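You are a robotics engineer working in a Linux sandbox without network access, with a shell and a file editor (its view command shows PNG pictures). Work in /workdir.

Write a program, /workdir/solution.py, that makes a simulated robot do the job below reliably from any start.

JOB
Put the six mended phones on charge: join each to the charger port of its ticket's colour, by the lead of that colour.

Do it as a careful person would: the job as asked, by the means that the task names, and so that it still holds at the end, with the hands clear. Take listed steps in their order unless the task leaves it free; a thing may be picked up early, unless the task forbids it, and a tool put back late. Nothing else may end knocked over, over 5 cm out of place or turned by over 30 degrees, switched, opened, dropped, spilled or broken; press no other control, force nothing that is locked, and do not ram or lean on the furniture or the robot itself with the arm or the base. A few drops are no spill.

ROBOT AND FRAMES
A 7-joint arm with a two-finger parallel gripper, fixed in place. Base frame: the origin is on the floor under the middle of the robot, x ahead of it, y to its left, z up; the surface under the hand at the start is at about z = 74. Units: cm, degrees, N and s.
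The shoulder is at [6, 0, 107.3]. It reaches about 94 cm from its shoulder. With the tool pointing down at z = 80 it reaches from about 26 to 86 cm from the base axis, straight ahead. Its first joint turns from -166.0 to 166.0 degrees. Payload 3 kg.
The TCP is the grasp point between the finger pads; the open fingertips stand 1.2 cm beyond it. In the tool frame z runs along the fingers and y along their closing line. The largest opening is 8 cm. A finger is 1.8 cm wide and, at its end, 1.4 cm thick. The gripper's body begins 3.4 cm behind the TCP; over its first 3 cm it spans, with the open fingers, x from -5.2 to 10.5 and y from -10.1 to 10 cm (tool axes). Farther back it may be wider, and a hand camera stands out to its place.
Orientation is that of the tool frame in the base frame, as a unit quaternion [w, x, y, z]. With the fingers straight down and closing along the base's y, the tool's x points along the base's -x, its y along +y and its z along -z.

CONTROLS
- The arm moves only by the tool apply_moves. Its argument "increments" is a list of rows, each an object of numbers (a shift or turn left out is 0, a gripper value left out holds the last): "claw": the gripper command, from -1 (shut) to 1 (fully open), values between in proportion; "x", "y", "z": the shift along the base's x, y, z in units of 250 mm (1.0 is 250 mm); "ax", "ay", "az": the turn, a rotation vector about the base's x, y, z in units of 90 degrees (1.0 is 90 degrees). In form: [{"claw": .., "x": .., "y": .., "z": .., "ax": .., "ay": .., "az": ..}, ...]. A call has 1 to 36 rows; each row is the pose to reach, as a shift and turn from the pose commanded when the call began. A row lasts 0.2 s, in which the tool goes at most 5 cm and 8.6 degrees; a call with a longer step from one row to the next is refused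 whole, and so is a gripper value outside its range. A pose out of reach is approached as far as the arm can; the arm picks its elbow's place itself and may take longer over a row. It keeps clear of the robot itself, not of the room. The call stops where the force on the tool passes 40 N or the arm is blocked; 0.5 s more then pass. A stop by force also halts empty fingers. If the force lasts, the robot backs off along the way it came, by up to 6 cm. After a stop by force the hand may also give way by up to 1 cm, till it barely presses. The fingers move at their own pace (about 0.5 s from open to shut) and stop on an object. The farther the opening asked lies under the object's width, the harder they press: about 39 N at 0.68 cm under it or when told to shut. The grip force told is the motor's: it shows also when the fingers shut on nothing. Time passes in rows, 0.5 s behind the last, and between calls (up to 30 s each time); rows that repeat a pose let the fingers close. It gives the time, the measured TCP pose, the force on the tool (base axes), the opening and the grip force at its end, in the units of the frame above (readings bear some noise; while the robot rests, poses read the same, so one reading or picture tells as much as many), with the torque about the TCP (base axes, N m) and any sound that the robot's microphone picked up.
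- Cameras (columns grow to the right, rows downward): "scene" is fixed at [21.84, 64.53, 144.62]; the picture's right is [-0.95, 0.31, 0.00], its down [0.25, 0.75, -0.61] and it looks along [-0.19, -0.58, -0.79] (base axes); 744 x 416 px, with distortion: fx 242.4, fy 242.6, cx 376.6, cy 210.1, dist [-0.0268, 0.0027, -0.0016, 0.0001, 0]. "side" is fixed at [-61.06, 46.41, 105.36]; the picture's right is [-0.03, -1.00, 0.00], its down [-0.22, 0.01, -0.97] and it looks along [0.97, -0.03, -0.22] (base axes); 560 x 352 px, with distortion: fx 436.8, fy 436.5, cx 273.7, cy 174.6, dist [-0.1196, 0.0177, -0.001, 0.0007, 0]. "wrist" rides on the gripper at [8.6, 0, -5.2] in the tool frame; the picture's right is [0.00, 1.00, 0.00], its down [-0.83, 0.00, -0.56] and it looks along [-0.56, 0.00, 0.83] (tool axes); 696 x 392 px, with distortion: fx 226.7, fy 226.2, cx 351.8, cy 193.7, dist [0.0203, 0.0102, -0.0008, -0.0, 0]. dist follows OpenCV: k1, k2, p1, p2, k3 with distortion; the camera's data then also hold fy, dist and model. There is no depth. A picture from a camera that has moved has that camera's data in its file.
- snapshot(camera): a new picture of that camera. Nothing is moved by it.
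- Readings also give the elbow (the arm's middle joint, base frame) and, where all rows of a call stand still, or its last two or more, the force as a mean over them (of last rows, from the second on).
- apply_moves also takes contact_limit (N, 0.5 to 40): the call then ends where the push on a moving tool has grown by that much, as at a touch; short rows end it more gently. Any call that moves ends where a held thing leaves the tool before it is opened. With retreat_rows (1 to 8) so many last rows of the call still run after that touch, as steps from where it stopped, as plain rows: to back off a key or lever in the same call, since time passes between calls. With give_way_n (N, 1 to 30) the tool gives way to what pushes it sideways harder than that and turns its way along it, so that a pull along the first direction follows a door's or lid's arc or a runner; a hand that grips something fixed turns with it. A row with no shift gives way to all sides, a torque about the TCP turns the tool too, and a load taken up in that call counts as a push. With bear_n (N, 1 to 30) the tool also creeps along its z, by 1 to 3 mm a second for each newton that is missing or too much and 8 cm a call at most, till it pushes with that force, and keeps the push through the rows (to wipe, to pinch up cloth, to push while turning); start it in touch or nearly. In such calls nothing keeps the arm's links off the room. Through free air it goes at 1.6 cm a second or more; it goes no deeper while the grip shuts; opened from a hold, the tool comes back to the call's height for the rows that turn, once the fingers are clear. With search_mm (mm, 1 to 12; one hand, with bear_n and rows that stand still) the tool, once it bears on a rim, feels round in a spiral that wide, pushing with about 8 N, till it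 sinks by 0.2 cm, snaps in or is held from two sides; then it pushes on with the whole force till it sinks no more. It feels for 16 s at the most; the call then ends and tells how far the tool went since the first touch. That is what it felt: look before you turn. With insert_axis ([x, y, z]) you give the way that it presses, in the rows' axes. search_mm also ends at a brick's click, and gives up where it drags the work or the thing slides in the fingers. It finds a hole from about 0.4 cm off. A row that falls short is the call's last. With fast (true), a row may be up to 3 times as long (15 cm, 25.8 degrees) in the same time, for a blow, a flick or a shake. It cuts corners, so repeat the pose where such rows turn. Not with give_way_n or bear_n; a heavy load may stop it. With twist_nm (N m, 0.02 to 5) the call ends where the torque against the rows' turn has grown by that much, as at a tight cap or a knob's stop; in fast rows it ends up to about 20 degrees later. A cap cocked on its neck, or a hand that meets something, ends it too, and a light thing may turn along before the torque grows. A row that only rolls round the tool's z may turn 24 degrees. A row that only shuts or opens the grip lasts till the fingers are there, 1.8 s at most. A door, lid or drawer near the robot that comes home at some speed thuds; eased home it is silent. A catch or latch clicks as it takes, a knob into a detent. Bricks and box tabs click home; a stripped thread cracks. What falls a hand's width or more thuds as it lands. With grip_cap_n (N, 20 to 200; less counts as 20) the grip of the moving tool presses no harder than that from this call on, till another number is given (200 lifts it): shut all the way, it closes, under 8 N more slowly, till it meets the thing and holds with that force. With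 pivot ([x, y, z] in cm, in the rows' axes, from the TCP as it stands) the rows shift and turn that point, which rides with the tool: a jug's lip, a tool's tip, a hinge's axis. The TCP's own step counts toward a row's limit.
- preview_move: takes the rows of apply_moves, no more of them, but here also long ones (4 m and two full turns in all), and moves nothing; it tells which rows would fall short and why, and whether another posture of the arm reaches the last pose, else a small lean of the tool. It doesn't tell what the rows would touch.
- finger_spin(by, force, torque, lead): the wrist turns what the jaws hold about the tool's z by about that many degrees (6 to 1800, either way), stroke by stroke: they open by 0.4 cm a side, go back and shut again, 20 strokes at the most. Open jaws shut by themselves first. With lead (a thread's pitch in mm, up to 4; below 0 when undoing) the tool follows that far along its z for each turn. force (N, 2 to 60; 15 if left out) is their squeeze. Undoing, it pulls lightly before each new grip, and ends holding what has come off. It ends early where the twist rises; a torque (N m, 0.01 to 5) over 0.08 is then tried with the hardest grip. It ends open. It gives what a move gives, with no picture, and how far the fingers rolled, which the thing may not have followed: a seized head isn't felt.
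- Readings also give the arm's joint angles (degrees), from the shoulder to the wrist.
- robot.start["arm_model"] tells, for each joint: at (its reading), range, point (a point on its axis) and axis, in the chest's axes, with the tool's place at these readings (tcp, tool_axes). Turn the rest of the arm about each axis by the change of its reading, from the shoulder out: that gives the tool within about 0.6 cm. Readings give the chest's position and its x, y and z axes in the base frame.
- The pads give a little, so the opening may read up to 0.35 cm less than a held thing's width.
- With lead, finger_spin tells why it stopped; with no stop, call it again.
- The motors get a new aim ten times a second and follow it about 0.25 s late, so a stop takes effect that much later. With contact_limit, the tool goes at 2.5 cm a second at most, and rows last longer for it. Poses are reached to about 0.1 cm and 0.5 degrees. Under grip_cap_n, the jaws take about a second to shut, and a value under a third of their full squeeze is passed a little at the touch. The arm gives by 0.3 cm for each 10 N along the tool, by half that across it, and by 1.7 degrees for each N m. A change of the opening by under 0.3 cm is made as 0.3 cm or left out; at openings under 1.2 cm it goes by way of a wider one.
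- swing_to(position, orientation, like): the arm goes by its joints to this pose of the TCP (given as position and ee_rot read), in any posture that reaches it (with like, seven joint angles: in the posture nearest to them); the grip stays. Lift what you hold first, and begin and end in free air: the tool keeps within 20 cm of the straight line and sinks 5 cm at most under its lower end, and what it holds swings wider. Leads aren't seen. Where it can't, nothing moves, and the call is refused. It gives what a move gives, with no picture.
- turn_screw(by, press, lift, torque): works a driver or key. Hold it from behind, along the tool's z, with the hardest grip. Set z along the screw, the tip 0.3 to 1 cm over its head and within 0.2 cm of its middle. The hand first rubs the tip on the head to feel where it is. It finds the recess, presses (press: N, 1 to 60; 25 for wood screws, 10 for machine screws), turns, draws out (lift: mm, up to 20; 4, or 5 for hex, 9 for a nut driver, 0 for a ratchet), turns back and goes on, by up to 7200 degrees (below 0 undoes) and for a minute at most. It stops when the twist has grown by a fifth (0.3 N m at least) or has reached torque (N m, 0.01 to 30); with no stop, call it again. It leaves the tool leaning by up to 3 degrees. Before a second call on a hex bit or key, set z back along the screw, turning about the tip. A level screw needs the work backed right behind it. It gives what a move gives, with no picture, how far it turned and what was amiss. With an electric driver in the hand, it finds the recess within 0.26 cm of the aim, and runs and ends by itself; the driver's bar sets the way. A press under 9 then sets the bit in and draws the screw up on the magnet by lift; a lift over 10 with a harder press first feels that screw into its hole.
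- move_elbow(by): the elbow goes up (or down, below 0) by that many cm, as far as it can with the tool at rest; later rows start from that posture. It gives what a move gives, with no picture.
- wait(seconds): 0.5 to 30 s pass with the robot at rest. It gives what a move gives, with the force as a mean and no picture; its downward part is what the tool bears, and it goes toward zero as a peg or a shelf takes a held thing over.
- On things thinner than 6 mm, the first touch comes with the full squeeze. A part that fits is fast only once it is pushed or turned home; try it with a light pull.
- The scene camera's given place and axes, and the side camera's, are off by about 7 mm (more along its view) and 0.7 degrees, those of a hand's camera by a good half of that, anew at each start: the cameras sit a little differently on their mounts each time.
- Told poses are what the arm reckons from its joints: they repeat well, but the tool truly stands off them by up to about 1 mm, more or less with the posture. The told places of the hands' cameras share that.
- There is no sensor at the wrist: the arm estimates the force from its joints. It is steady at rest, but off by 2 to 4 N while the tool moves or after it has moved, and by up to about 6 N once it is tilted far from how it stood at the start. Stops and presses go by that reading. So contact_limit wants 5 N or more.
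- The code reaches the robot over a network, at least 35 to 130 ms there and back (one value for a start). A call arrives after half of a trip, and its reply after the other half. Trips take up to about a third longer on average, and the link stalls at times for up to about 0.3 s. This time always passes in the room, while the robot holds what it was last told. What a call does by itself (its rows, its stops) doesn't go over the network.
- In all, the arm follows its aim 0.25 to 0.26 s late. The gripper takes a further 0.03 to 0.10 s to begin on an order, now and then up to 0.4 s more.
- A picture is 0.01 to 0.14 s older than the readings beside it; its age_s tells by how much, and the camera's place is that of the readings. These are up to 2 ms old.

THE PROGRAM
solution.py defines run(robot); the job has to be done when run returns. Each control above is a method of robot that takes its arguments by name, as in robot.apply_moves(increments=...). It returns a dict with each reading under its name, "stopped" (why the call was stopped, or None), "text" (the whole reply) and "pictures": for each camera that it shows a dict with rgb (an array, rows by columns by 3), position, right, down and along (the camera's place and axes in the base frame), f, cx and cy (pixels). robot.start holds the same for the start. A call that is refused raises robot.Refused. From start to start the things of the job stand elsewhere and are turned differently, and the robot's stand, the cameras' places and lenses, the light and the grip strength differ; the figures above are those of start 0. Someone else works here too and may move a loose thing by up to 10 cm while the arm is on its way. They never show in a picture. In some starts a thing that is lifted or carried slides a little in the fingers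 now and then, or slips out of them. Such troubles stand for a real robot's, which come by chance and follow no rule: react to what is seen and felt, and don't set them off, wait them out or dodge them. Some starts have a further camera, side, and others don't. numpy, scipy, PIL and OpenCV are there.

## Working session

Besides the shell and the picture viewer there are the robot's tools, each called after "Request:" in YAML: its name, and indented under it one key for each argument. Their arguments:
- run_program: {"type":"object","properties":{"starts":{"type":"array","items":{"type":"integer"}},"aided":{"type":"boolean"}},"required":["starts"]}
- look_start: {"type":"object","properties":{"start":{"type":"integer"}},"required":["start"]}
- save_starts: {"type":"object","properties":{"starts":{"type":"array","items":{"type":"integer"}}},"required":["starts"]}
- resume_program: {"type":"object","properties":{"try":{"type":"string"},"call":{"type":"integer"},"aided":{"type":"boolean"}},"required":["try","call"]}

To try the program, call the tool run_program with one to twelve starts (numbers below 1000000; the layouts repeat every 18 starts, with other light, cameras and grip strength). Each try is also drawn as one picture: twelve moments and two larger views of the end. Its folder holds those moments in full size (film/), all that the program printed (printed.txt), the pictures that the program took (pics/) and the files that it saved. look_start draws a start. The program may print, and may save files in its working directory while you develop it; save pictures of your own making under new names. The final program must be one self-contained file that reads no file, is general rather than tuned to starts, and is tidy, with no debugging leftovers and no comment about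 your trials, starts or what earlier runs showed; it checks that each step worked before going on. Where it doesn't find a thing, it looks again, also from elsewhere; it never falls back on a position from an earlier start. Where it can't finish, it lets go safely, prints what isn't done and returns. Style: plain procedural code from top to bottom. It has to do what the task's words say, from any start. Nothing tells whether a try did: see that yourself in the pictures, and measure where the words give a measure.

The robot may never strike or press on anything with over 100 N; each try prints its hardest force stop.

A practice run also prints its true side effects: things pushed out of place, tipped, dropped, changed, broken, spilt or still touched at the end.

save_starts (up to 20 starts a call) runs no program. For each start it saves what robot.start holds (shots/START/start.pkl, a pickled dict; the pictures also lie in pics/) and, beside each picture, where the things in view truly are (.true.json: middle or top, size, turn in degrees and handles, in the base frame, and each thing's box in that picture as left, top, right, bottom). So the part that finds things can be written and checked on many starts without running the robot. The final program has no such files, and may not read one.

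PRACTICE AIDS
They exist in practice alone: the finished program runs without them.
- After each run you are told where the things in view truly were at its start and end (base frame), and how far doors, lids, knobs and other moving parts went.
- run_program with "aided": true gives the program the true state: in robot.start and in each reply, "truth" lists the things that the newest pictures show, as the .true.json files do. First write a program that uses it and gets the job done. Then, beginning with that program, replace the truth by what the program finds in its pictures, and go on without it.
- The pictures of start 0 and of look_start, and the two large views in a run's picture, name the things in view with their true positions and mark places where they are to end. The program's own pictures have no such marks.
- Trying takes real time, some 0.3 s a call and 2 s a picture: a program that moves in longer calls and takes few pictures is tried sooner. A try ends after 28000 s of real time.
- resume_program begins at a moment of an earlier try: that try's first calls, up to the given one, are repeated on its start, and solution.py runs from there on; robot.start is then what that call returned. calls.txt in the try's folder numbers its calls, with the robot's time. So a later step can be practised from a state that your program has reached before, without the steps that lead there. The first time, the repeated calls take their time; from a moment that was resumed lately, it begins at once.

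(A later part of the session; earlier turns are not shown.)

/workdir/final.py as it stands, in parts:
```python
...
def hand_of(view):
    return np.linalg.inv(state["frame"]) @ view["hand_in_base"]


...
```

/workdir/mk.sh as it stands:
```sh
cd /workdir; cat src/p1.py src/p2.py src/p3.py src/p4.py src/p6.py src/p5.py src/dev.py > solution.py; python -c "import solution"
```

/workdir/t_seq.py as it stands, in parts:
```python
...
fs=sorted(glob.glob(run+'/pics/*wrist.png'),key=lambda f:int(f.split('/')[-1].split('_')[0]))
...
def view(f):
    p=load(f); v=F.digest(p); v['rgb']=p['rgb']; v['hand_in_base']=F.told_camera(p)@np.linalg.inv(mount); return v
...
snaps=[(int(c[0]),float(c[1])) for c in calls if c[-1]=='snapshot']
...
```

View /workdir/v/a.png

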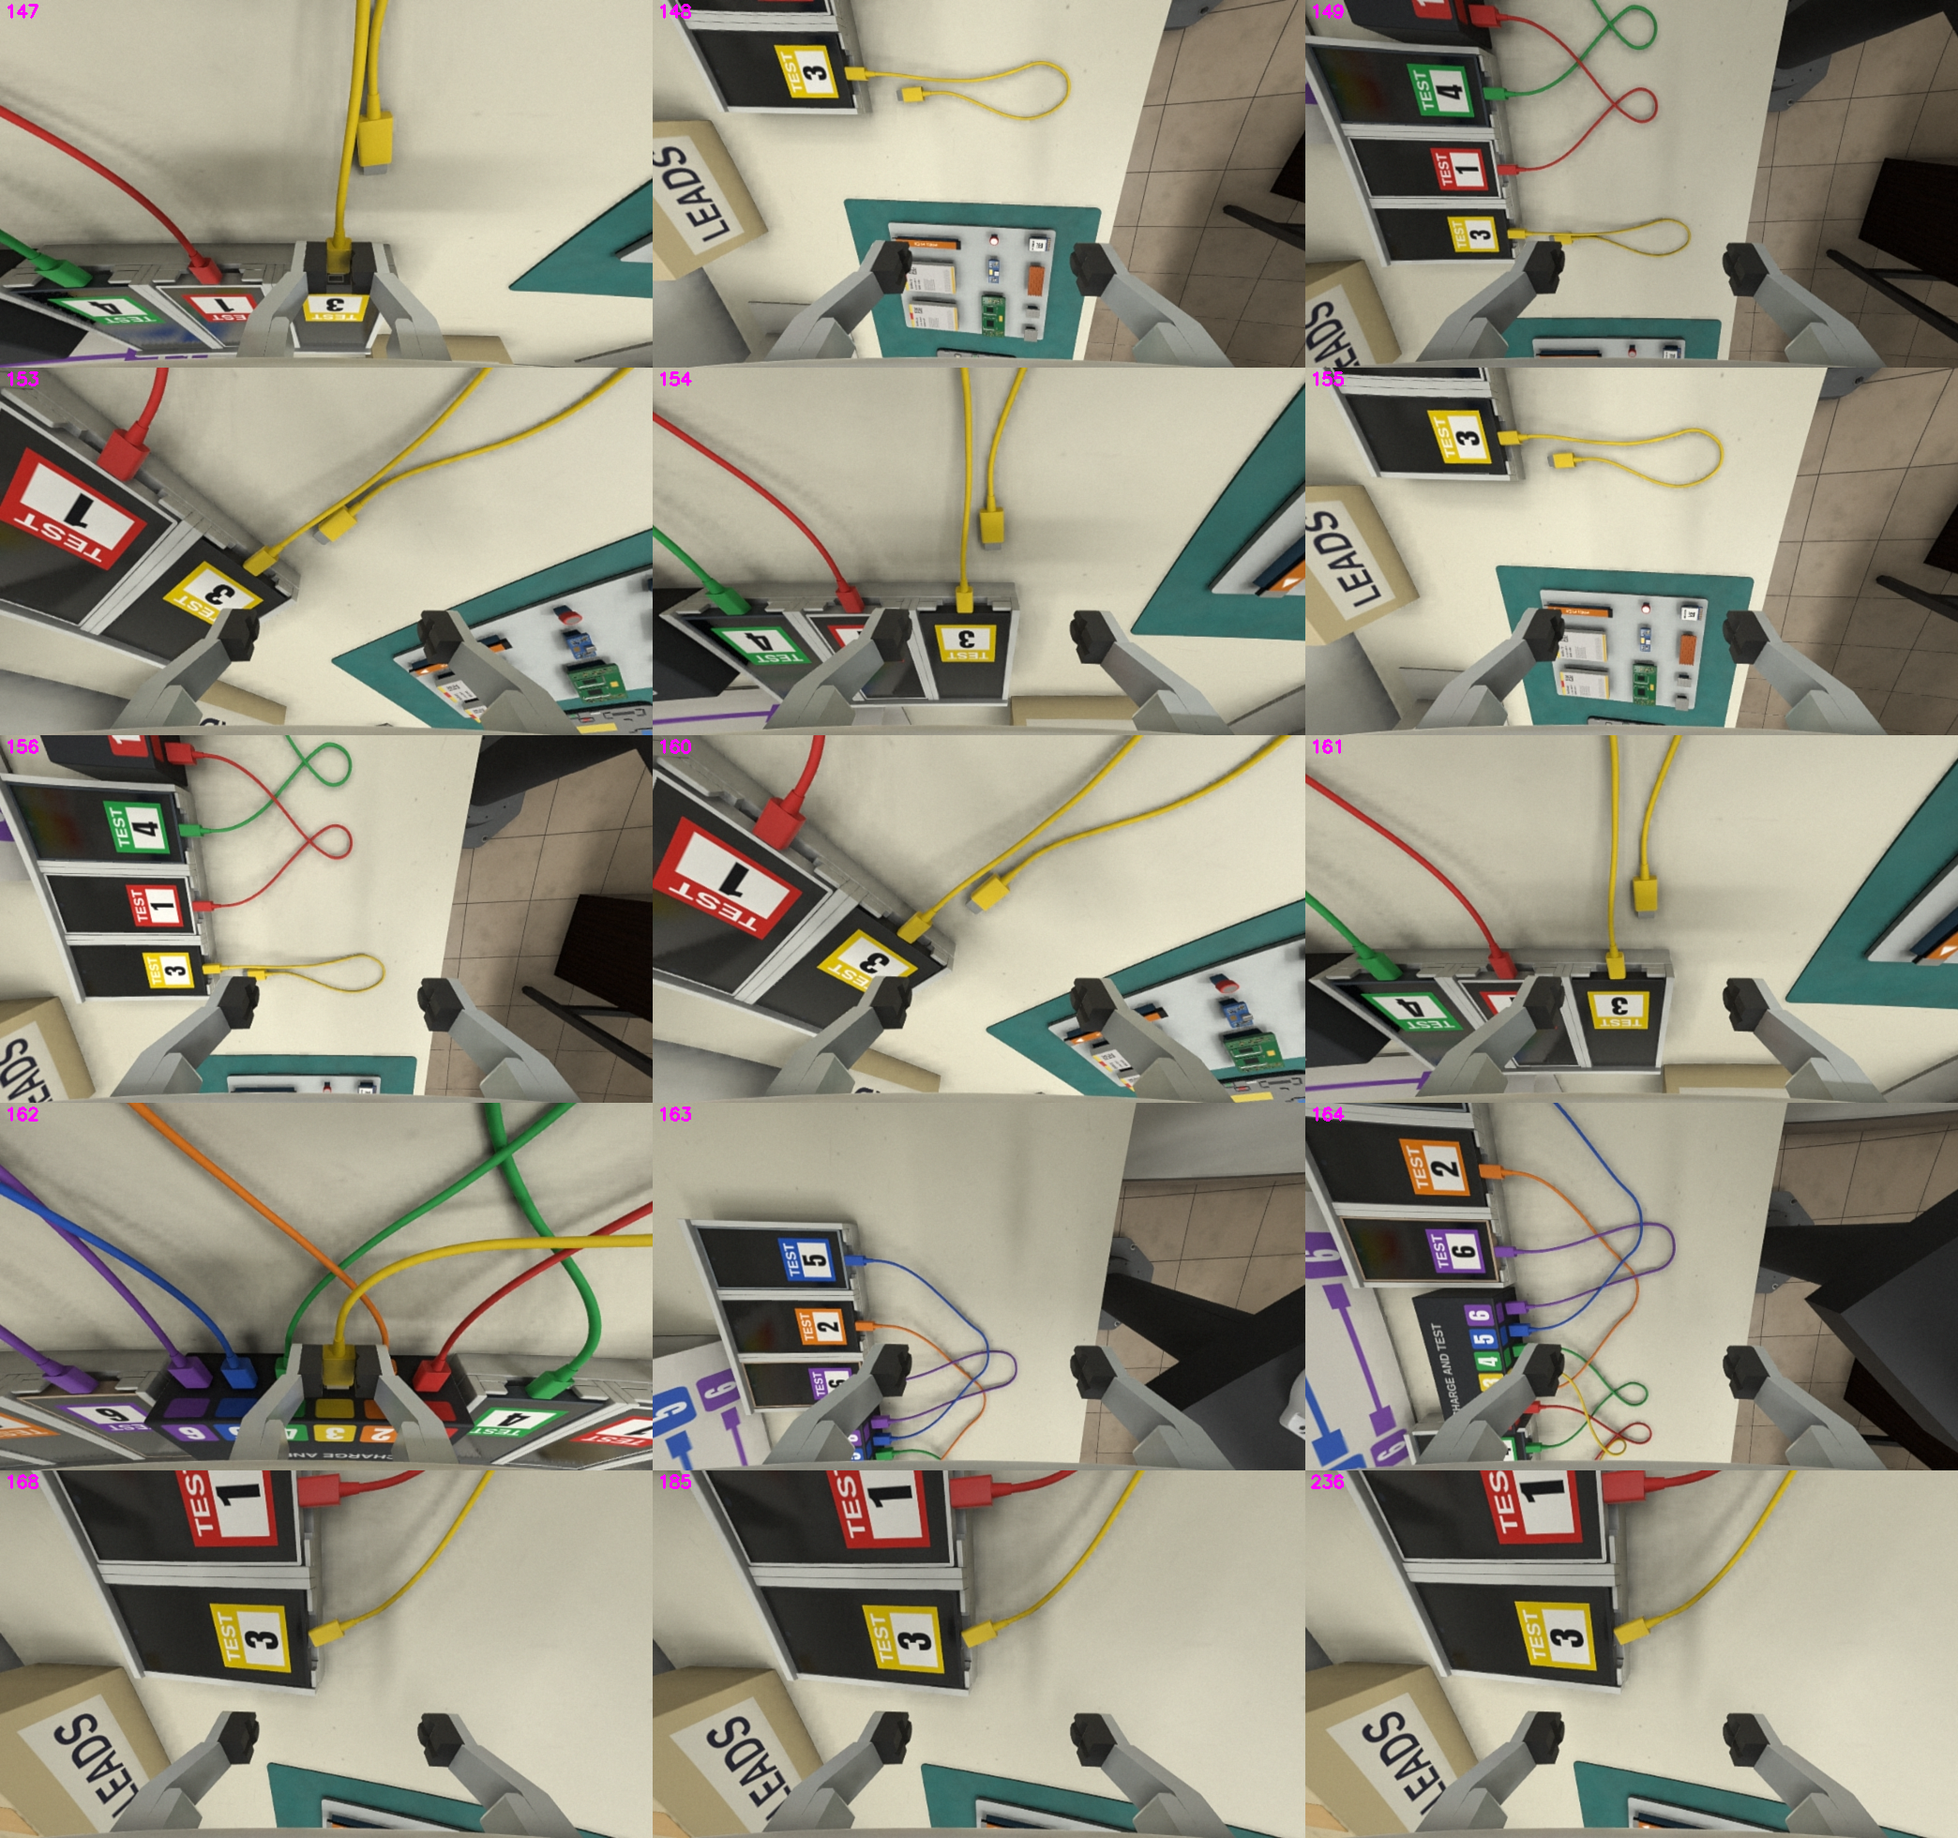

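```bash
cd /workdir; awk '$1>=1028 && $1<=1080 {printf "%s:%s(%.1f) ", $1, substr($4,1,4), $2-p} {p=$2}' runs/045_start4205/calls.txt; echo; echo; python - <<'E'
import sys; sys.argv=['x','045_start4205']
from t_seq import *
for i in (153,154,155,160,161,162): print(i,snaps[i-1],F.hand_of(view(fs[i]))[:3,3].round(1))
ims=[]
for i in (165,166,167): ims.append(view(fs[i])['rgb'][:,:,::-1])
cv2.imwrite('v/a.png',np.hstack(ims))
E
ls runs | grep -E "start(11|65|425|2009|3197|245|29|47|83)$"; cat mkres.py
```

```text
1028:prev(0.1) 1029:prev(0.1) 1030:prev(0.1) 1031:appl(1.6) 1032:appl(2.0) 1033:appl(1.6) 1034:appl(1.8) 1035:appl(2.0) 1036:prev(0.1) 1037:appl(1.4) 1038:prev(0.0) 1039:prev(0.1) 1040:appl(3.2) 1041:appl(3.0) 1042:snap(0.1) 1043:prev(0.2) 1044:appl(1.8) 1045:snap(0.1) 1046:prev(0.2) 1047:appl(1.8) 1048:snap(0.0) 1049:prev(0.2) 1050:appl(1.8) 1051:snap(0.1) 1052:prev(0.2) 1053:appl(1.8) 1054:swin(1.1) 1055:snap(0.1) 1056:prev(0.8) 1057:prev(0.1) 1058:appl(2.7) 1059:appl(2.4) 1060:snap(0.1) 1061:appl(3.1) 1062:snap(0.1) 1063:prev(1.0) 1064:prev(0.1) 1065:prev(0.1) 1066:prev(0.1) 1067:prev(0.1) 1068:appl(1.6) 1069:appl(1.9) 1070:appl(1.6) 1071:appl(1.4) 1072:appl(2.4) 1073:appl(1.4) 1074:appl(1.8) 1075:appl(18.7) 1076:snap(0.0) 1077:prev(0.3) 1078:appl(1.5) 1079:appl(1.4) 1080:appl(1.2) 

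153 (1023, 1323.7) [-5.3 35.3  7.5]
154 (1025, 1326.9) [-4.7 34.1  7.1]
155 (1042, 1344.9) [-17.1  42.   18.9]
160 (1060, 1360.4) [-5.1 35.2  7.4]
161 (1062, 1363.6) [-4.5 34.   7. ]
162 (1076, 1395.8) [-5.5  1.6  3.5]
010_start11
027_start65
036_start425
039_start2009
040_start2009
041_start2009
042_start3197
044_start2009
044_start3197
# usage: python mkres.py RUN N  -> builds solution.py resuming from the state at look N; prints the call before that snapshot
import sys,pickle,base64,os
run,n=sys.argv[1],int(sys.argv[2]); os.system('sh mk.sh')
st=pickle.load(open(f'runs/{run}/w{n:03d}.pkl','rb'))['state']
st.setdefault('on_top',[]); st.setdefault('goes',[0]*6); st.setdefault('span',32.2)
for a in sys.argv[3:]:
    k,v=a.split('='); st[k]=eval(v)
open('solution.py','a').write(f'''
import base64
def run(robot):
    state.update(robot=robot, reading=robot.start, aim_in_base=hand_in_base(robot.start))
    state.update(pickle.loads(base64.b64decode({base64.b64encode(pickle.dumps(st))!r})))
    NUM[0]={n-1}
    join_leads()
    print('home', len(state["home"]), 't', state["reading"]["time_s"])
''')
snaps=[l.split()[0] for l in open(f'runs/{run}/calls.txt') if 'snapshot' in l]
print('call',int(snaps[n-1])-1)
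```

View /workdir/v/a.png

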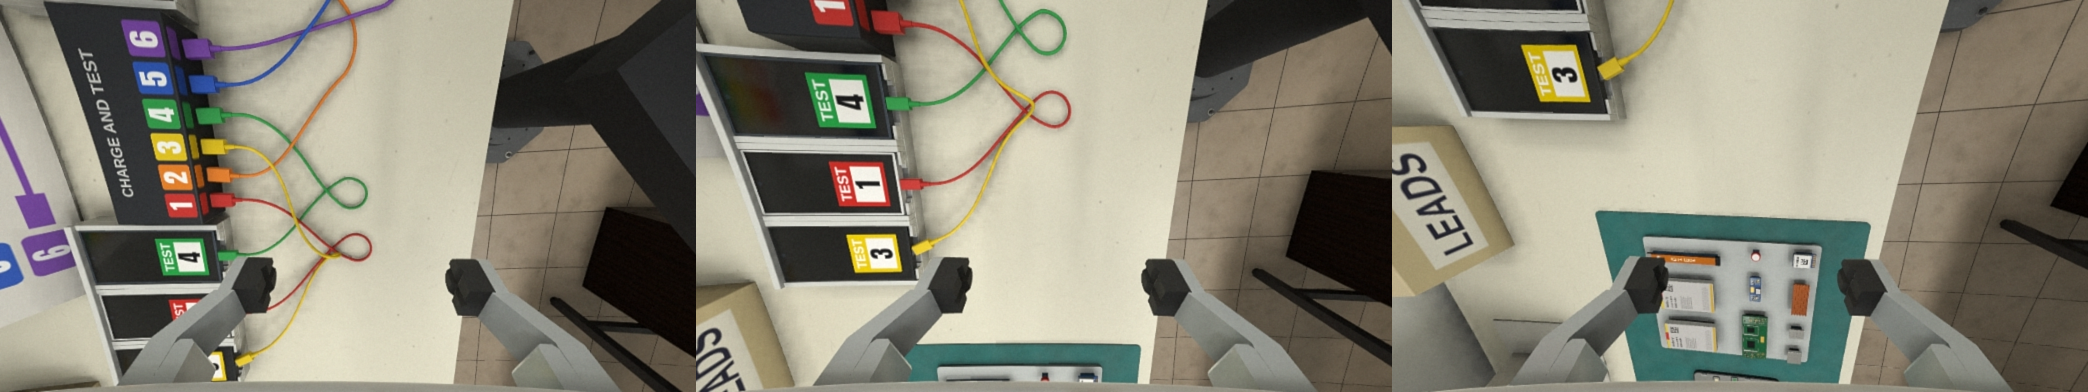

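```bash
cd /workdir && cmp final.py solution.py && cmp final.py old/final_045.py && wc -l final.py src/*.py && ls
```

```text
  1378 final.py
    40 src/dev.py
    28 src/dev1.py
    13 src/dev2.py
    40 src/dev_plain.py
    52 src/dev_pull.py
    20 src/ex1.py
   360 src/p1.py
   154 src/p2.py
   112 src/p3.py
   491 src/p4.py
   165 src/p5.py
   135 src/p6.py
  2988 total
all18.py
ba0.py
ba1.py
ba2.py
ba3.py
ba4.py
c1.py
dl.py
ed.py
ex0.py
fin.py
final.py
fk.py
flake.py
lg.py
lib0.py
lq.sh
m1.py
mk.sh
mkres.py
mp.py
ms.py
mv0.py
mx.py
old
ord.py
pics
pv.py
rect.py
runs
shots
solution.py
src
st_pitch.py
stack.py
start0
t1.py
t2.py
t_273.py
t_cal.py
t_cov.py
t_end.py
t_end2.py
t_end3.py
t_far.py
t_far2.py
t_far3.py
t_harm.py
t_links.py
t_order.py
t_pinch.py
t_roll.py
t_seat.py
t_seat2.py
t_seat3.py
t_seq.py
t_show.py
tc.py
td.py
tidy1.py
tidy2.py
v
view.py
zoom.py
```

```bash
cd /workdir && cat src/p4.py
```

```text
# ---------------------------------------------------------------- finding a plug and a way to take it

def name(plug):
    return f"{plug['kind']} {COLOURS[plug['colour']]} plug"


def leaned(matrix, angle):
    """The pose with the fingers leaned away from the robot by that angle."""
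    outward = matrix[:2, 3] - shoulder()[:2]
    axis = np.array([outward[1], -outward[0], 0.0]) / np.linalg.norm(outward)
    result = matrix.copy()
    result[:3, :3] = Rotation.from_rotvec(axis * angle, degrees=True).as_matrix() @ matrix[:3, :3]
    return result


def reachable(origin, offset=np.eye(4)):
    """The pose at offset from origin, leaned about origin where the arm would not reach it otherwise."""
    options = (leaned(origin, angle) @ offset for angle in LEANS)
    return next((option for option in options if in_reach(option)), origin @ offset)


def look_from(goal):
    travel(goal, opening=8.0)
    return look()


def rise(height):
    """Lift the hand to that height, and away from the robot where it is close to it."""
    here = aim()
    if here[2, 3] < height:
        move(reachable(pose([max(-25.0 - here[0, 3], 0.0), 0, height - here[2, 3]]) @ here), step=2.0, rest=0)
        unwind_arm()


def survey_bench(shift=0.0):
    """Pictures of the bench in front of the rack, each with the corners of the part that it shows best."""
    stations = np.linspace(-state["span"] - 3.8, state["span"] + 3.8, 5) + shift
    rise(CARRY_HEIGHT)
    return [(look_from(reachable(pose([-17.0 - shift, y + 6.0, 19.0], 90, 20))), (-36, y - 12), (-1, y + 12))
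            for y in (stations if aim()[1, 3] < 6 else stations[::-1])]


def find_edge(survey):
    """How far from the rack the bench ends, by the strongest step in brightness along its front."""
    xs = np.arange(-45.0, -24.0, 0.2)
    grey = np.hstack([sample(view["grey"], project(view, grid(xs, np.arange(low[1] + 3, high[1] - 3, 0.3), 0.0)))
                      for view, low, high in survey])
    return xs[np.abs(grey[4:] - grey[:-4]).clip(0, 0.2).mean(1).argmax() + 2]


def loose_plugs(survey):
    """The plugs that lie on the bench, of the leads that are not yet joined at both ends."""
    plugs = []
    for colour in range(len(COLOURS)):
        kinds = [kind for kind in PLUGS if (colour, kind) not in state["home"]]
        if kinds:
            blobs = [blob for view, low, high in survey for blob in match_plugs(view, colour, low, high)]
            plugs += assign_plugs(blobs, kinds)
    return plugs


def wrist_allows(matrix):
    return WRIST_RANGE[0] < wrist_turn(matrix) < WRIST_RANGE[1]


def facing(placed):
    """The level pose under a pose, pointing its way or, where the wrist can't, the other way."""
    level = pose([placed[0, 3], placed[1, 3], 0], np.degrees(np.arctan2(placed[1, 0], placed[0, 0])))
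    return level if wrist_allows(level) else level @ pose(yaw=180)


def look_twice(level):
    """Two close pictures of a level pose on the bench: one from the side, one from behind."""
    sides = [level @ pose(yaw=turn) for turn in (-50, 50)]
    sides = [side for side in sides if wrist_allows(side) and abs(wrist_turn(side) - wrist_turn(level)) < 90]
    side = min(sides, key=lambda option: abs(apply(option, [-8.5, 0, 0])[1]))
    goals = [reachable(side, pose([1.5, 0, 7.5])), reachable(level, pose([1.5, 0, 7.0]))]
    return [look_from(pose([0, max(0.0, state["wall"] + 1.0 - apply(goal, hand_outline())[:, 1].min()), 0]) @ goal)
            for goal in goals]


def inspect(plug):
    """Look at a plug from close by and fit its pose anew; give the views, or None if it isn't there."""
    for _ in range(2):
        level = facing(plug["pose"])
        views = look_twice(level)
        blobs = match_plugs(views[1], plug["colour"], level[:2, 3] - 10, level[:2, 3] + 10)
        fitting = [blob[plug["kind"]] for blob in blobs
                   if blob[plug["kind"]]["score"] > max(0.3, max(other["score"] for other in blob.values()) - 0.1)]
        if not fitting:
            log('  not there', [{k: round(float(v['score']), 2) for k, v in b.items()} for b in blobs])
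            break
        found = max(fitting, key=lambda it: it["score"] - 0.03 * np.linalg.norm((it["pose"] - level)[:2, 3]))
        level_fit = pose([*found["pose"][:2, 3], PLUGS[plug["kind"]]["height"] / 2], angles(found["pose"])[0])
        fits = [fit_plug(plug["colour"], plug["kind"], level_fit @ pose([0, 0, lift], roll=roll), views,
                         [0.4, 0.4, 0.3, 8, 10, 10], [8, 6, 4, 3, 2, 2])
                for lift, roll in [(0.0, 0), (0.35, 90), (0.4, 45), (0.4, -45), (0.7, 0)]]
        plug["pose"], support = max(fits, key=lambda it: it[1].sum() + 0.15 * (it is fits[0]))
        change = np.linalg.inv(level) @ facing(plug["pose"])
        log('  inspect', plug["pose"][:3, 3].round(2), angles(plug["pose"]).round(), support.round(2), round(float(found['score']), 2), [round(float(f[1].sum()),2) for f in fits])
        if support.min() > 0.3 and np.linalg.norm(change[:2, 3]) < 2.0 and abs(angles(change)[0]) < 25:
            return views
    state["mistaken"][plug["colour"]].append(level[:2, 3])
    return None


def obstacles(colour, views, level, plugs, target=None, top=3.7):
    """Maps in a level frame: where anything stands, and where anything does that must not get between the fingers."""
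    xs, ys = np.arange(-70, 71) * CELL, np.arange(-45, 46) * CELL
    taken, foreign = np.zeros((2, len(xs), len(ys)), bool)
    besides = [without(view, [target], 0.12) for view in views] if target else views
    for z in np.arange(0.2, top, 0.3):
        points = apply(level, grid(xs, ys, z))
        first, second = (labels_at(view, points) for view in views)
        solid = (first == second) & (first >= 0)
        if z < 0.3:
            solid |= (first != BARE) & (second != BARE) & (np.maximum(first, second) >= 0)
        taken |= solid
        foreign |= solid & (first != colour) & (second != colour)
        if target and z > target["pose"][2, 3] + 0.9:
            foreign |= solid & np.any([labels_at(view, points) >= 0 for view in besides], 0)
    cells = apply(level, grid(xs, ys, 0.0))
    for plug in plugs + seated_plugs():
        local, size = apply(np.linalg.inv(plug["pose"]), cells + [0, 0, plug["pose"][2, 3]]), PLUGS[plug["kind"]]
        body = ((np.abs(local[..., 0] - size["tip"] / 2) < (size["length"] + size["tip"]) / 2)
                & (np.abs(local[..., 1]) < size["width"] / 2 - 0.1) & (np.abs(local[..., 2]) < 0.5))
        taken |= body
        foreign |= body & (plug is not target)
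    return np.float32(taken) + 10.0 * (cells[..., 0] > -RACK_LIP), np.float32(foreign)


def area(image, back, front, right, left):
    """The sum of a map from obstacles() over a rectangle, in square cm."""
    i, k, j, m = np.round(np.array([back, front, right, left]) / CELL).astype(int) + [70, 71, 45, 46]
    return float(image[max(i, 0):max(k, 0), max(j, 0):max(m, 0)].sum()) * CELL ** 2


def finger_area(image, first, last, side, opening, margin):
    """What the two fingers cover on their way along the plug from first to last."""
    back, front = min(first, last) - FINGER_WIDTH / 2 - margin, max(first, last) + FINGER_WIDTH / 2 + margin
    inner, outer = opening / 2 - margin, opening / 2 + FINGER_THICK + margin
    return area(image, back, front, side + inner, side + outer) + area(image, back, front, side - outer, side - inner)


def plan_grasp(level, taken, foreign, width, holds, entries):
    """Choose where along a level pose the fingers come down, and where they close after sliding there."""
    misses = [apply(np.linalg.inv(level), place) for place in state["misses"]]
    best = None
    for (rank, hold), play in itertools.product(enumerate(holds), (0.55, 0.9, 1.3)):
        opening = width + play
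        for entry in np.r_[hold, entries]:
            pushed = finger_area(taken, entry, hold, 0.0, opening, 0.0)
            caught = area(foreign, min(entry, hold) - 1.0, max(entry, hold) + 1.0, -opening / 2, opening / 2)
            base = (pushed + 16.0 * caught + 0.15 * rank + 0.2 * abs(play - 0.9) + 0.4 * abs(entry - hold)
                    + 1.5 * sum(np.hypot(x - entry, y) < 0.8 for x, y, _ in misses))
            for gap, side in [(opening, 0.0), (opening, 0.15), (opening, -0.15), (1.25, 0.0), (0.0, 0.0)]:
                under, near = (finger_area(taken, entry, entry, side, gap, margin) for margin in (0.05, 0.2))
                cost = base + 10.0 * under + 1.5 * near + 0.3 * (gap != opening) + 0.3 * abs(side)
                if best is None or cost < best["cost"]:
                    best = dict(cost=cost, hold=hold, opening=opening, entry=entry, gap=gap, side=side)
    return dict(best, level=level, squeeze=20 if width < 0.72 else 200)


def plan_plug_grasp(plug, views, plugs):
    size, level = PLUGS[plug["kind"]], facing(plug["pose"])
    way = np.sign(level[:3, 0] @ plug["pose"][:3, 0])
    width = abs(plug["pose"][2, 2]) * size["width"] + abs(plug["pose"][2, 1]) * size["height"]
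    taken, foreign = obstacles(plug["colour"], views, level, plugs, plug)
    plan = plan_grasp(level, taken, foreign, width, way * (size["length"] / 2 - np.array([1.4, 1.7, 2.0])),
                      way * np.arange(-2.75, 3.6, 0.25))
    ahead = sorted([plan["hold"], way * (size["length"] / 2 + size["tip"])])
    plan["draw_back"] = -2.5 * way * (area(foreign, *ahead, -width / 2, width / 2) > 0.08)
    least = needed_lean(plug["colour"], plug["kind"]) + np.clip(-angles(plug["pose"])[1], 0, 12)
    plan["leans"] = (least, max(least, 12), 20, 3, -10)
    plan["cost"] += 20.0 * (grasp_pose(plan, plan["leans"], TILTS) is None)
    log('  plan', {k: round(float(v), 2) for k, v in plan.items() if k not in ('level','leans')}, 'way', way)
    dump('obst', taken, foreign, plan)
    return plan


def hand_outline():
    """Points of the underside of the hand's body and of its camera."""
    return np.vstack([grid(np.linspace(-5.2, 5.2, 5), np.linspace(-10, 10, 11), 4.6).reshape(-1, 3),
                      [[-10.5, -2.2, 5.2], [-10.5, 2.2, 5.2], [-10.5, 0, 9.0], [5.2, -10, 11], [5.2, 10, 11]]])


def hand_is_clear(matrix):
    """Whether the hand's body stays off the bench, the rack and the wall."""
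    x, y, z = apply(matrix, hand_outline()).T
    floor = np.where(x < -0.5, 1.0, np.where(np.abs(y) < 3.3 * PORT_PITCH, RACK_HEIGHT, 3.9))
    return bool((z > floor).all() and (y > state["wall"]).all())


def low_pose(level, lean, tilt, opening):
    """The hand's pose with its fingertips on a level pose, pitched by lean and tilted back from the rack."""
    matrix = level @ pose(pitch=-lean)
    matrix[:3, :3] = pose(pitch=-tilt)[:3, :3] @ matrix[:3, :3]
    tips = rectangle([0, 0, 0], [FINGER_WIDTH, 0, 0], [0, opening + 2 * FINGER_THICK, 0])
    matrix[2, 3] += TIP_GAP - apply(matrix, tips)[:, 2].min()
    return matrix


def needed_lean(colour, kind):
    """The least lean of the hand at which the arm reaches this socket with room to push."""
    beyond = pose([0.8, 0, -0.4]) @ socket_pose(colour, kind)
    return next((lean for lean in range(3, 21, 3) if in_reach(beyond @ pose(pitch=-lean))), 21)


# ---------------------------------------------------------------- taking, carrying and plugging in

def grasp_pose(plan, leans, tilts):
    """The hand's pose for a planned grasp, with the first lean and tilt at which it has room and reach."""
    options = (low_pose(plan["level"] @ pose([plan["hold"], 0, 0]), lean, tilt, plan["opening"])
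               for lean in leans for tilt in tilts)
    return next((option for option in options
                 if hand_is_clear(option) and in_reach(pose([0, 0, 5.0]) @ option) and in_reach(option)), None)


def close_on(plan, leans, tilts):
    """Bring the fingers down as planned and shut them; give the opening, or 0 if they did not get there."""
    level, grasp = plan["level"], grasp_pose(plan, leans, tilts)
    state["misses"].append(apply(level, [plan["entry"], 0, 0]))
    if grasp is None:
        log('  no grasp pose')
        return 0.0

    def along(x, y=0.0, z=0.0):
        return pose(level[:3, :3] @ [x - plan["hold"], y, z]) @ grasp

    move(along(plan["entry"], plan["side"], 6.0), along(plan["entry"], plan["side"], 3.5), opening=plan["gap"], rest=2)
    if move(along(plan["entry"], plan["side"], 0.5), step=0.5, rest=0, contact_limit=7):
        move(along(plan["entry"], plan["side"]), step=0.13, contact_limit=7)
    if hand()[2, 3] > grasp[2, 3] + 0.25:
        return 0.0
    if plan["entry"] != plan["hold"] or plan["side"]:
        move(along(plan["entry"]), opening=plan["opening"], rest=2)
        if not move(grasp, step=0.5, contact_limit=8):
            return 0.0
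    return set_fingers(0.0, grip_cap_n=plan["squeeze"])


def let_go(play):
    """Open the fingers a little and lift them off."""
    set_fingers(max(state["reading"]["grip_width"] + play, 1.3))
    move(pose([0, 0, 3.5]) @ aim(), step=0.7, rest=0, contact_limit=12)


def lower_to_bench():
    """Bring what the fingers hold down to the bench."""
    here = aim()
    if holding():
        place = pose([np.clip(here[0, 3], state["edge"] + 3.0, -8.0), here[1, 3], 1.5], angles(here)[0])
        move(reachable(place), step=1.0, contact_limit=8)


def held_square(plug):
    """Whether the opening shows that the plug's sides lie flat on the pads."""
    return -0.08 < state["reading"]["grip_width"] - PLUGS[plug["kind"]]["grip"] < 0.04


def take(plug, plan):
    """Grip a plug from above and lift it; give its pose in the hand, or None with the hand empty."""
    size = PLUGS[plug["kind"]]
    grip = close_on(plan, plan["leans"], TILTS)
    rolled = abs(plug["pose"][2, 1])
    if not (0.55 < grip < size["grip"] + 0.35 if rolled > 0.25 else abs(grip - size["grip"]) < 0.1):
        let_go(0.8)
        return None
    state["misses"].pop()
    held = np.linalg.inv(hand()) @ plug["pose"]
    yaw, pitch, roll = angles(held)
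    held = pose([held[0, 3], 0, held[2, 3]], 180.0 * (abs(yaw) > 90), pitch, 0.0 if held_square(plug) else roll)
    dump('grip', plug, held)
    if plan["draw_back"]:
        move(pose(plan["level"][:3, :3] @ [plan["draw_back"], 0, 0.05]) @ aim(), step=0.5, rest=0, contact_limit=8)
    move(pose([min(0.0, -4.5 - aim()[0, 3]), 0, 3.0]) @ aim(), step=1.0, rest=0, contact_limit=10)
    return held


def trace_cable(plug, view):
    """Level poses along the cable behind a plug, as far as the view shows it."""
    behind = grid(np.arange(-1.5, 0.0, 0.1), np.linspace(-0.15, 0.15, 3), 0.2)
    turns = np.arange(-30, 31, 5)
    here = pose([*apply(plug["pose"], [-PLUGS[plug["kind"]]["length"] / 2 - RELIEF_LENGTH, 0, 0])[:2], 0],
                angles(plug["pose"])[0])
    path = []
    while len(path) < 20:
        seen = np.array([labels_at(view, apply(here @ pose(yaw=turn), behind)).ravel() for turn in turns])
        best = np.argmax((seen == plug["colour"]).mean(1) + 0.5 * (seen >= 0).mean(1) - 0.004 * np.abs(turns))
        if np.mean(seen[best] < 0) > 0.6:
            break
        here = here @ pose(yaw=turns[best]) @ pose([-0.5, 0, 0])
        path.append(here)
    return path


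def drag_out(plug, plugs, worth):
    """Draw a plug by its cable to a clearer place, if that costs less than worth; tell whether it was tried."""
    views = look_twice(facing(plug["pose"] @ pose([-5.0, 0, 0])))
    plans = []
    for count, spot in enumerate(trace_cable(plug, views[1])):
        taken, foreign = obstacles(plug["colour"], views, facing(spot), plugs, plug)
        plan = plan_grasp(facing(spot), taken, foreign, CABLE_WIDTH + 0.35, [0.0], [])
        between = apply(spot, grid(np.linspace(-0.8, 0.8, 9), np.linspace(-0.1, 0.1, 3), 0.2))
        missing = max(np.mean(labels_at(view, between) == BARE) for view in views)
        plans.append(dict(plan, cost=plan["cost"] + 0.06 * count + 2.0 * missing, spot=spot))
    plans.sort(key=lambda it: it["cost"])
    plan = next((it for it in plans if it["cost"] < worth and grasp_pose(it, LEANS, [0]) is not None), None)
    log('  drag plans', [round(float(it["cost"]), 1) for it in plans], round(worth, 1))
    if plan is None:
        return False
    pulls = []
    for turn in range(-75, 76, 25):
        way = plan["spot"] @ pose(yaw=turn)
        foreign = obstacles(plug["colour"], views, way, plugs, plug)[1]
        for distance in (4.0, 6.0):
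            shift = -distance * way[:3, 0]
            end = facing(pose(shift) @ plug["pose"])
            clutter = area(obstacles(plug["colour"], views, end, plugs, plug)[1], -2.0, 2.0, -2.6, 2.6)
            astray = (max(end[0, 3] + 6.0, 0.0) + max(state["wall"] + 10.0 - end[1, 3], 0.0)
                      + 3.0 * max(state["edge"] + 10.0 - plan["spot"][0, 3] - shift[0], 0.0))
            pulls.append((area(foreign, -distance - 0.9, 0.0, -1.8, 1.8) + clutter + astray + 0.004 * abs(turn), shift))
    cost, shift = min(pulls, key=lambda it: it[0])
    if cost > worth + 6.0:
        log('  no drag', round(cost, 1))
        return False
    log('  drag', plan["spot"][:2, 3].round(1), shift.round(1), round(min(it[0] for it in pulls), 1))
    dump('obst', *obstacles(plug["colour"], views, plan["level"], plugs, plug), plan)
    if 0.06 < close_on(plan, LEANS, [0]) < 0.6:
        move(pose(shift + [0, 0, 0.2]) @ aim(), step=0.5, contact_limit=8)
    let_go(0.9)
    return True


def carry(goal):
    """Lift what the hand holds, take it over and lower it to goal; tell whether the lead let it get there."""
    for top, limit in ((CARRY_HEIGHT, 9), (6.0, 12), (4.5, 15)):
        start = aim()
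        height = np.clip(0.5 * np.linalg.norm((goal - start)[:2, 3]), 4.5, top)
        stations = [pose([0, 0, max(0.0, height - it[2, 3])]) @ it for it in (start, goal)]
        if move(*stations, goal, step=2.0, rest=2, contact_limit=limit):
            return True
        if not holding():
            break
    return False


def other_lead_in_jaws(plug, view):
    """Whether the view shows another lead's colour between the fingers that hold this plug."""
    between = grid(np.arange(-0.5, 1.45, 0.1), np.linspace(-0.4, 0.4, 7) * PLUGS[plug["kind"]]["grip"], 0.6)
    seen = sample(view["label"], project(view, between, state["mount"]), BARE, smooth=False)
    return np.mean((seen >= 0) & (seen != plug["colour"])) > 0.15


def check_hold(plug, held, view):
    """The plug's pose in the hand as the view shows it, or None if it is not fit to be plugged in."""
    size, spread = PLUGS[plug["kind"]], [0.3, 0.1, 0.1, 2, 5, 0.7 if held_square(plug) else 5]
    fits = [fit_plug(plug["colour"], plug["kind"], hand_of(view) @ held @ pose([slide, 0, 0]), [view], spread,
                     [10, 7, 4, 3, 2, 2]) for slide in (0.0, 0.5, -0.5)]
    placed, support = max(fits, key=lambda it: it[1][0] + 0.1 * (it is fits[0]))
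    seen = np.linalg.inv(hand_of(view)) @ placed
    log('  held', held[:3, 3].round(2), angles(held).round(1), '->', seen[:3, 3].round(2), angles(seen).round(1), support.round(2), 'cov', 0.0, state["reading"]["grip_width"])
    if support[0] < 0.3 or other_lead_in_jaws(plug, view):
        log('  UNCLEAN', other_lead_in_jaws(plug, view))
        return None
    if abs(state["reading"]["grip_width"] - size["grip"]) > 0.18 or abs(angles(seen)[2]) > 12:
        return None
    return seen if seen[0, 3] + size["length"] / 2 > FINGER_WIDTH / 2 + 0.1 else None


def put_down(plug, held, survey):
    """Lay the held plug on a bare patch of the bench, towards its socket and where it has not lain yet.

    A plug that is held on edge is let go from a rolled hand, so that it topples onto its face.
    """
    xs, ys = np.arange(-26.0, 0.0, 0.2), np.arange(-40.0, 40.0, 0.2)
    seen = np.array([labels_at(view, grid(xs, ys, 0.2)) for view, _, _ in survey])
    busy = np.float32((seen >= 0).any(0) & (seen != plug["colour"]).all(0))
    places = grid(xs, ys, 0.0)

    def distance(matrix):
        return np.linalg.norm(places[..., :2] - matrix[:2, 3], axis=2)

    cost = 200 * cv2.blur(busy, (35, 35)) + 0.5 * distance(aim())
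    cost += 0.6 * distance(pose([-9, 0, 0]) @ socket_pose(plug["colour"], plug["kind"]))
    cost += 100.0 * ((places[..., 0] > -7) | (places[..., 0] < -21) | (np.abs(places[..., 1]) > state["span"]))
    for earlier in state["tries"][name(plug)]:
        cost += 3.0 * np.maximum(9.0 - distance(earlier), 0.0)
    other = (plug["colour"], OTHER_END[plug["kind"]])
    if other in state["home"]:
        cost += 10.0 * np.maximum(distance(socket_pose(*other)) - 27.0, 0.0)
    place = places[np.unravel_index(cost.argmin(), cost.shape)]
    way = np.sign(held[0, 0])
    goal = low_pose(pose(place, 0.0 if way > 0 else 150.0), np.clip(way * angles(held)[1], -15, 20), 0, 1.5)
    log('  put down', place.round(1))
    favoured = 0.1 * (-1) ** len(state["tries"][name(plug)])
    roll = max((0, 38, -38), key=lambda it: abs((pose(roll=it) @ held)[2, 2]) + favoured * np.sign(it))
    rolled = [pose([0, 0, z]) @ goal @ pose(roll=roll) for z in (4.5, 5.5, 6.5, 7.5) if roll]
    rolled = next((option for option in rolled if hand_is_clear(option)), None)
    arrived = carry(pose([0, 0, 2.0]) @ goal if rolled is None else rolled)
    log('  rolled', roll) if arrived and rolled is not None else None
    if rolled is None or not arrived:
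        move(pose([*aim()[:2, 3], goal[2, 3] + 0.3], *angles(aim())[:2]), step=0.5, contact_limit=7)
    let_go(1.5)


def lower_between(goal, make_room):
    """Lower the hand to goal; where it lands on the plugs beside it, come down behind them and ease them apart."""
    for back, side in [(0.0, 0.0), (1.1, 0.0), (1.1, 0.4), (1.1, -0.4), (2.2, 0.0)][make_room:]:
        move(pose([-back, side, 1.2]) @ goal, step=1.0, rest=0, contact_limit=10)
        move(pose([-back, side, 0.0]) @ goal, step=0.4, rest=2, contact_limit=6)
        if hand()[2, 3] < goal[2, 3] + (0.25 if back else 0.15):
            break
        log('  landed', back, side, (hand() - goal)[:3, 3].round(2))
    if back:
        for side in (0.85, -0.85, 0.0):
            move(pose([-back, side, 0.0]) @ goal, step=0.4, contact_limit=6)
    move(goal, step=0.4, rest=2, contact_limit=12)
    return hand()[2, 3] < goal[2, 3] + 0.25


def push_home(plug, seated):
    """Push the held plug along its axis to the hand pose seated, and on to its stop; tell whether it snapped in."""
    rest, peak, limit, snapped = force(), 0.0, 32.0, False
    log_trace = []
    for depth in np.arange((aim() - seated)[0, 3] + 0.2, 1.3, 0.15):
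        through = send([pose([depth, 0, 0]) @ seated] * 2)
        push, gap = (rest - force())[0], (seated - hand())[0, 3]
        peak = max(peak, push)
        log_trace.append((round(depth, 2), round(gap, 2), (rest - force()).round().astype(int).tolist()))
        if "snap" in state["reading"]["text"]:
            snapped, limit = True, min(limit, peak + 4.0)
        if not through or push > (22.0 if gap > PLUGS[plug["kind"]]["tip"] - 0.2 else limit):
            break
    log('  push', snapped, rest.round(1), (hand() - seated)[:3, 3].round(2), ' '.join(f'{a}:{b}:{c}' for a, b, c in log_trace).replace(', ', ','))
    move(pose(hand()[:3, 3] - aim()[:3, 3]) @ aim(), rest=2)
    return snapped


def plug_in(plug, held):
    """Carry the held plug to its socket and push it home; tell whether it snapped in."""
    size, socket = PLUGS[plug["kind"]], socket_pose(plug["colour"], plug["kind"])
    for attempt in range(3):
        if not carry(pose([-4.0, 0, 1.3]) @ socket @ np.linalg.inv(held)):
            return False
        view = look()
        held = check_hold(plug, held, view)
        if held is None:
            return False
        seated = sight_socket(plug["colour"], plug["kind"], view) @ np.linalg.inv(held)
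        if not in_reach(pose([0.4, 0, 0]) @ seated):
            log('  out of reach')
            return False
        clear = pose([-size["tip"] - 0.35, 0, 0]) @ seated
        if lower_between(clear, attempt > 0 and plug["kind"] == "wide"):
            if push_home(plug, seated):
                dump('snapped', plug, seated)
                set_fingers(size["grip"] + (0.33 if plug["kind"] == "wide" else 0.8))
                move(aim() @ pose([0, 0, 3.0]), step=0.5, rest=0)
                return True
            move(clear, step=0.4)
    return False


def sight_seat(plug):
    """A seated plug's pose relative to where it belongs, as seen from above; None if it is not seen in its socket."""
    view = look_from(reachable(pose([-3.0, plug["pose"][1, 3] + 2.0, 8.0], 90, 20)))
    socket = sight_socket(plug["colour"], plug["kind"], view)
    fits = [fit_plug(plug["colour"], plug["kind"], socket @ pose([-out, 0, 0]), [view], [0.3, 0.1, 0.05, 4, 2, 2],
                     [7, 5, 3, 2, 2]) for out in (0.0, 0.4, 0.8)]
    placed, support = max(fits, key=lambda it: it[1][0] - ((it[0] - socket)[0, 3] > 0.25))
    log('  SEAT', name(plug), round((socket - placed)[0, 3], 2), angles(placed).round(), support.round(2))
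    return np.linalg.inv(socket) @ placed if support[0] > 0.45 else None


def press_back(plug, offset):
    """Take a plug that has crept out of its socket by its sleeve, set it straight and push it home again."""
    behind = PLUGS[plug["kind"]]["length"] / 2 + FINGER_WIDTH / 2 + 0.2
    hold = pose([-behind, 0, -0.8], pitch=-needed_lean(plug["colour"], plug["kind"]))
    start = plug["pose"] @ pose([*offset[:2, 3], 0], angles(offset)[0]) @ hold
    travel(pose([0, 0, 6.5]) @ start, opening=1.6)
    move(start, step=0.4, rest=2, contact_limit=8)
    if hand()[2, 3] < start[2, 3] + 0.4:
        set_fingers(0.0, grip_cap_n=20)
        log('  sleeve', state["reading"]["grip_width"])
        move(pose([offset[0, 3], 0, 0]) @ plug["pose"] @ hold, step=0.2)
        push_home(plug, plug["pose"] @ hold)
    let_go(0.8)
    rise(8.0)
```

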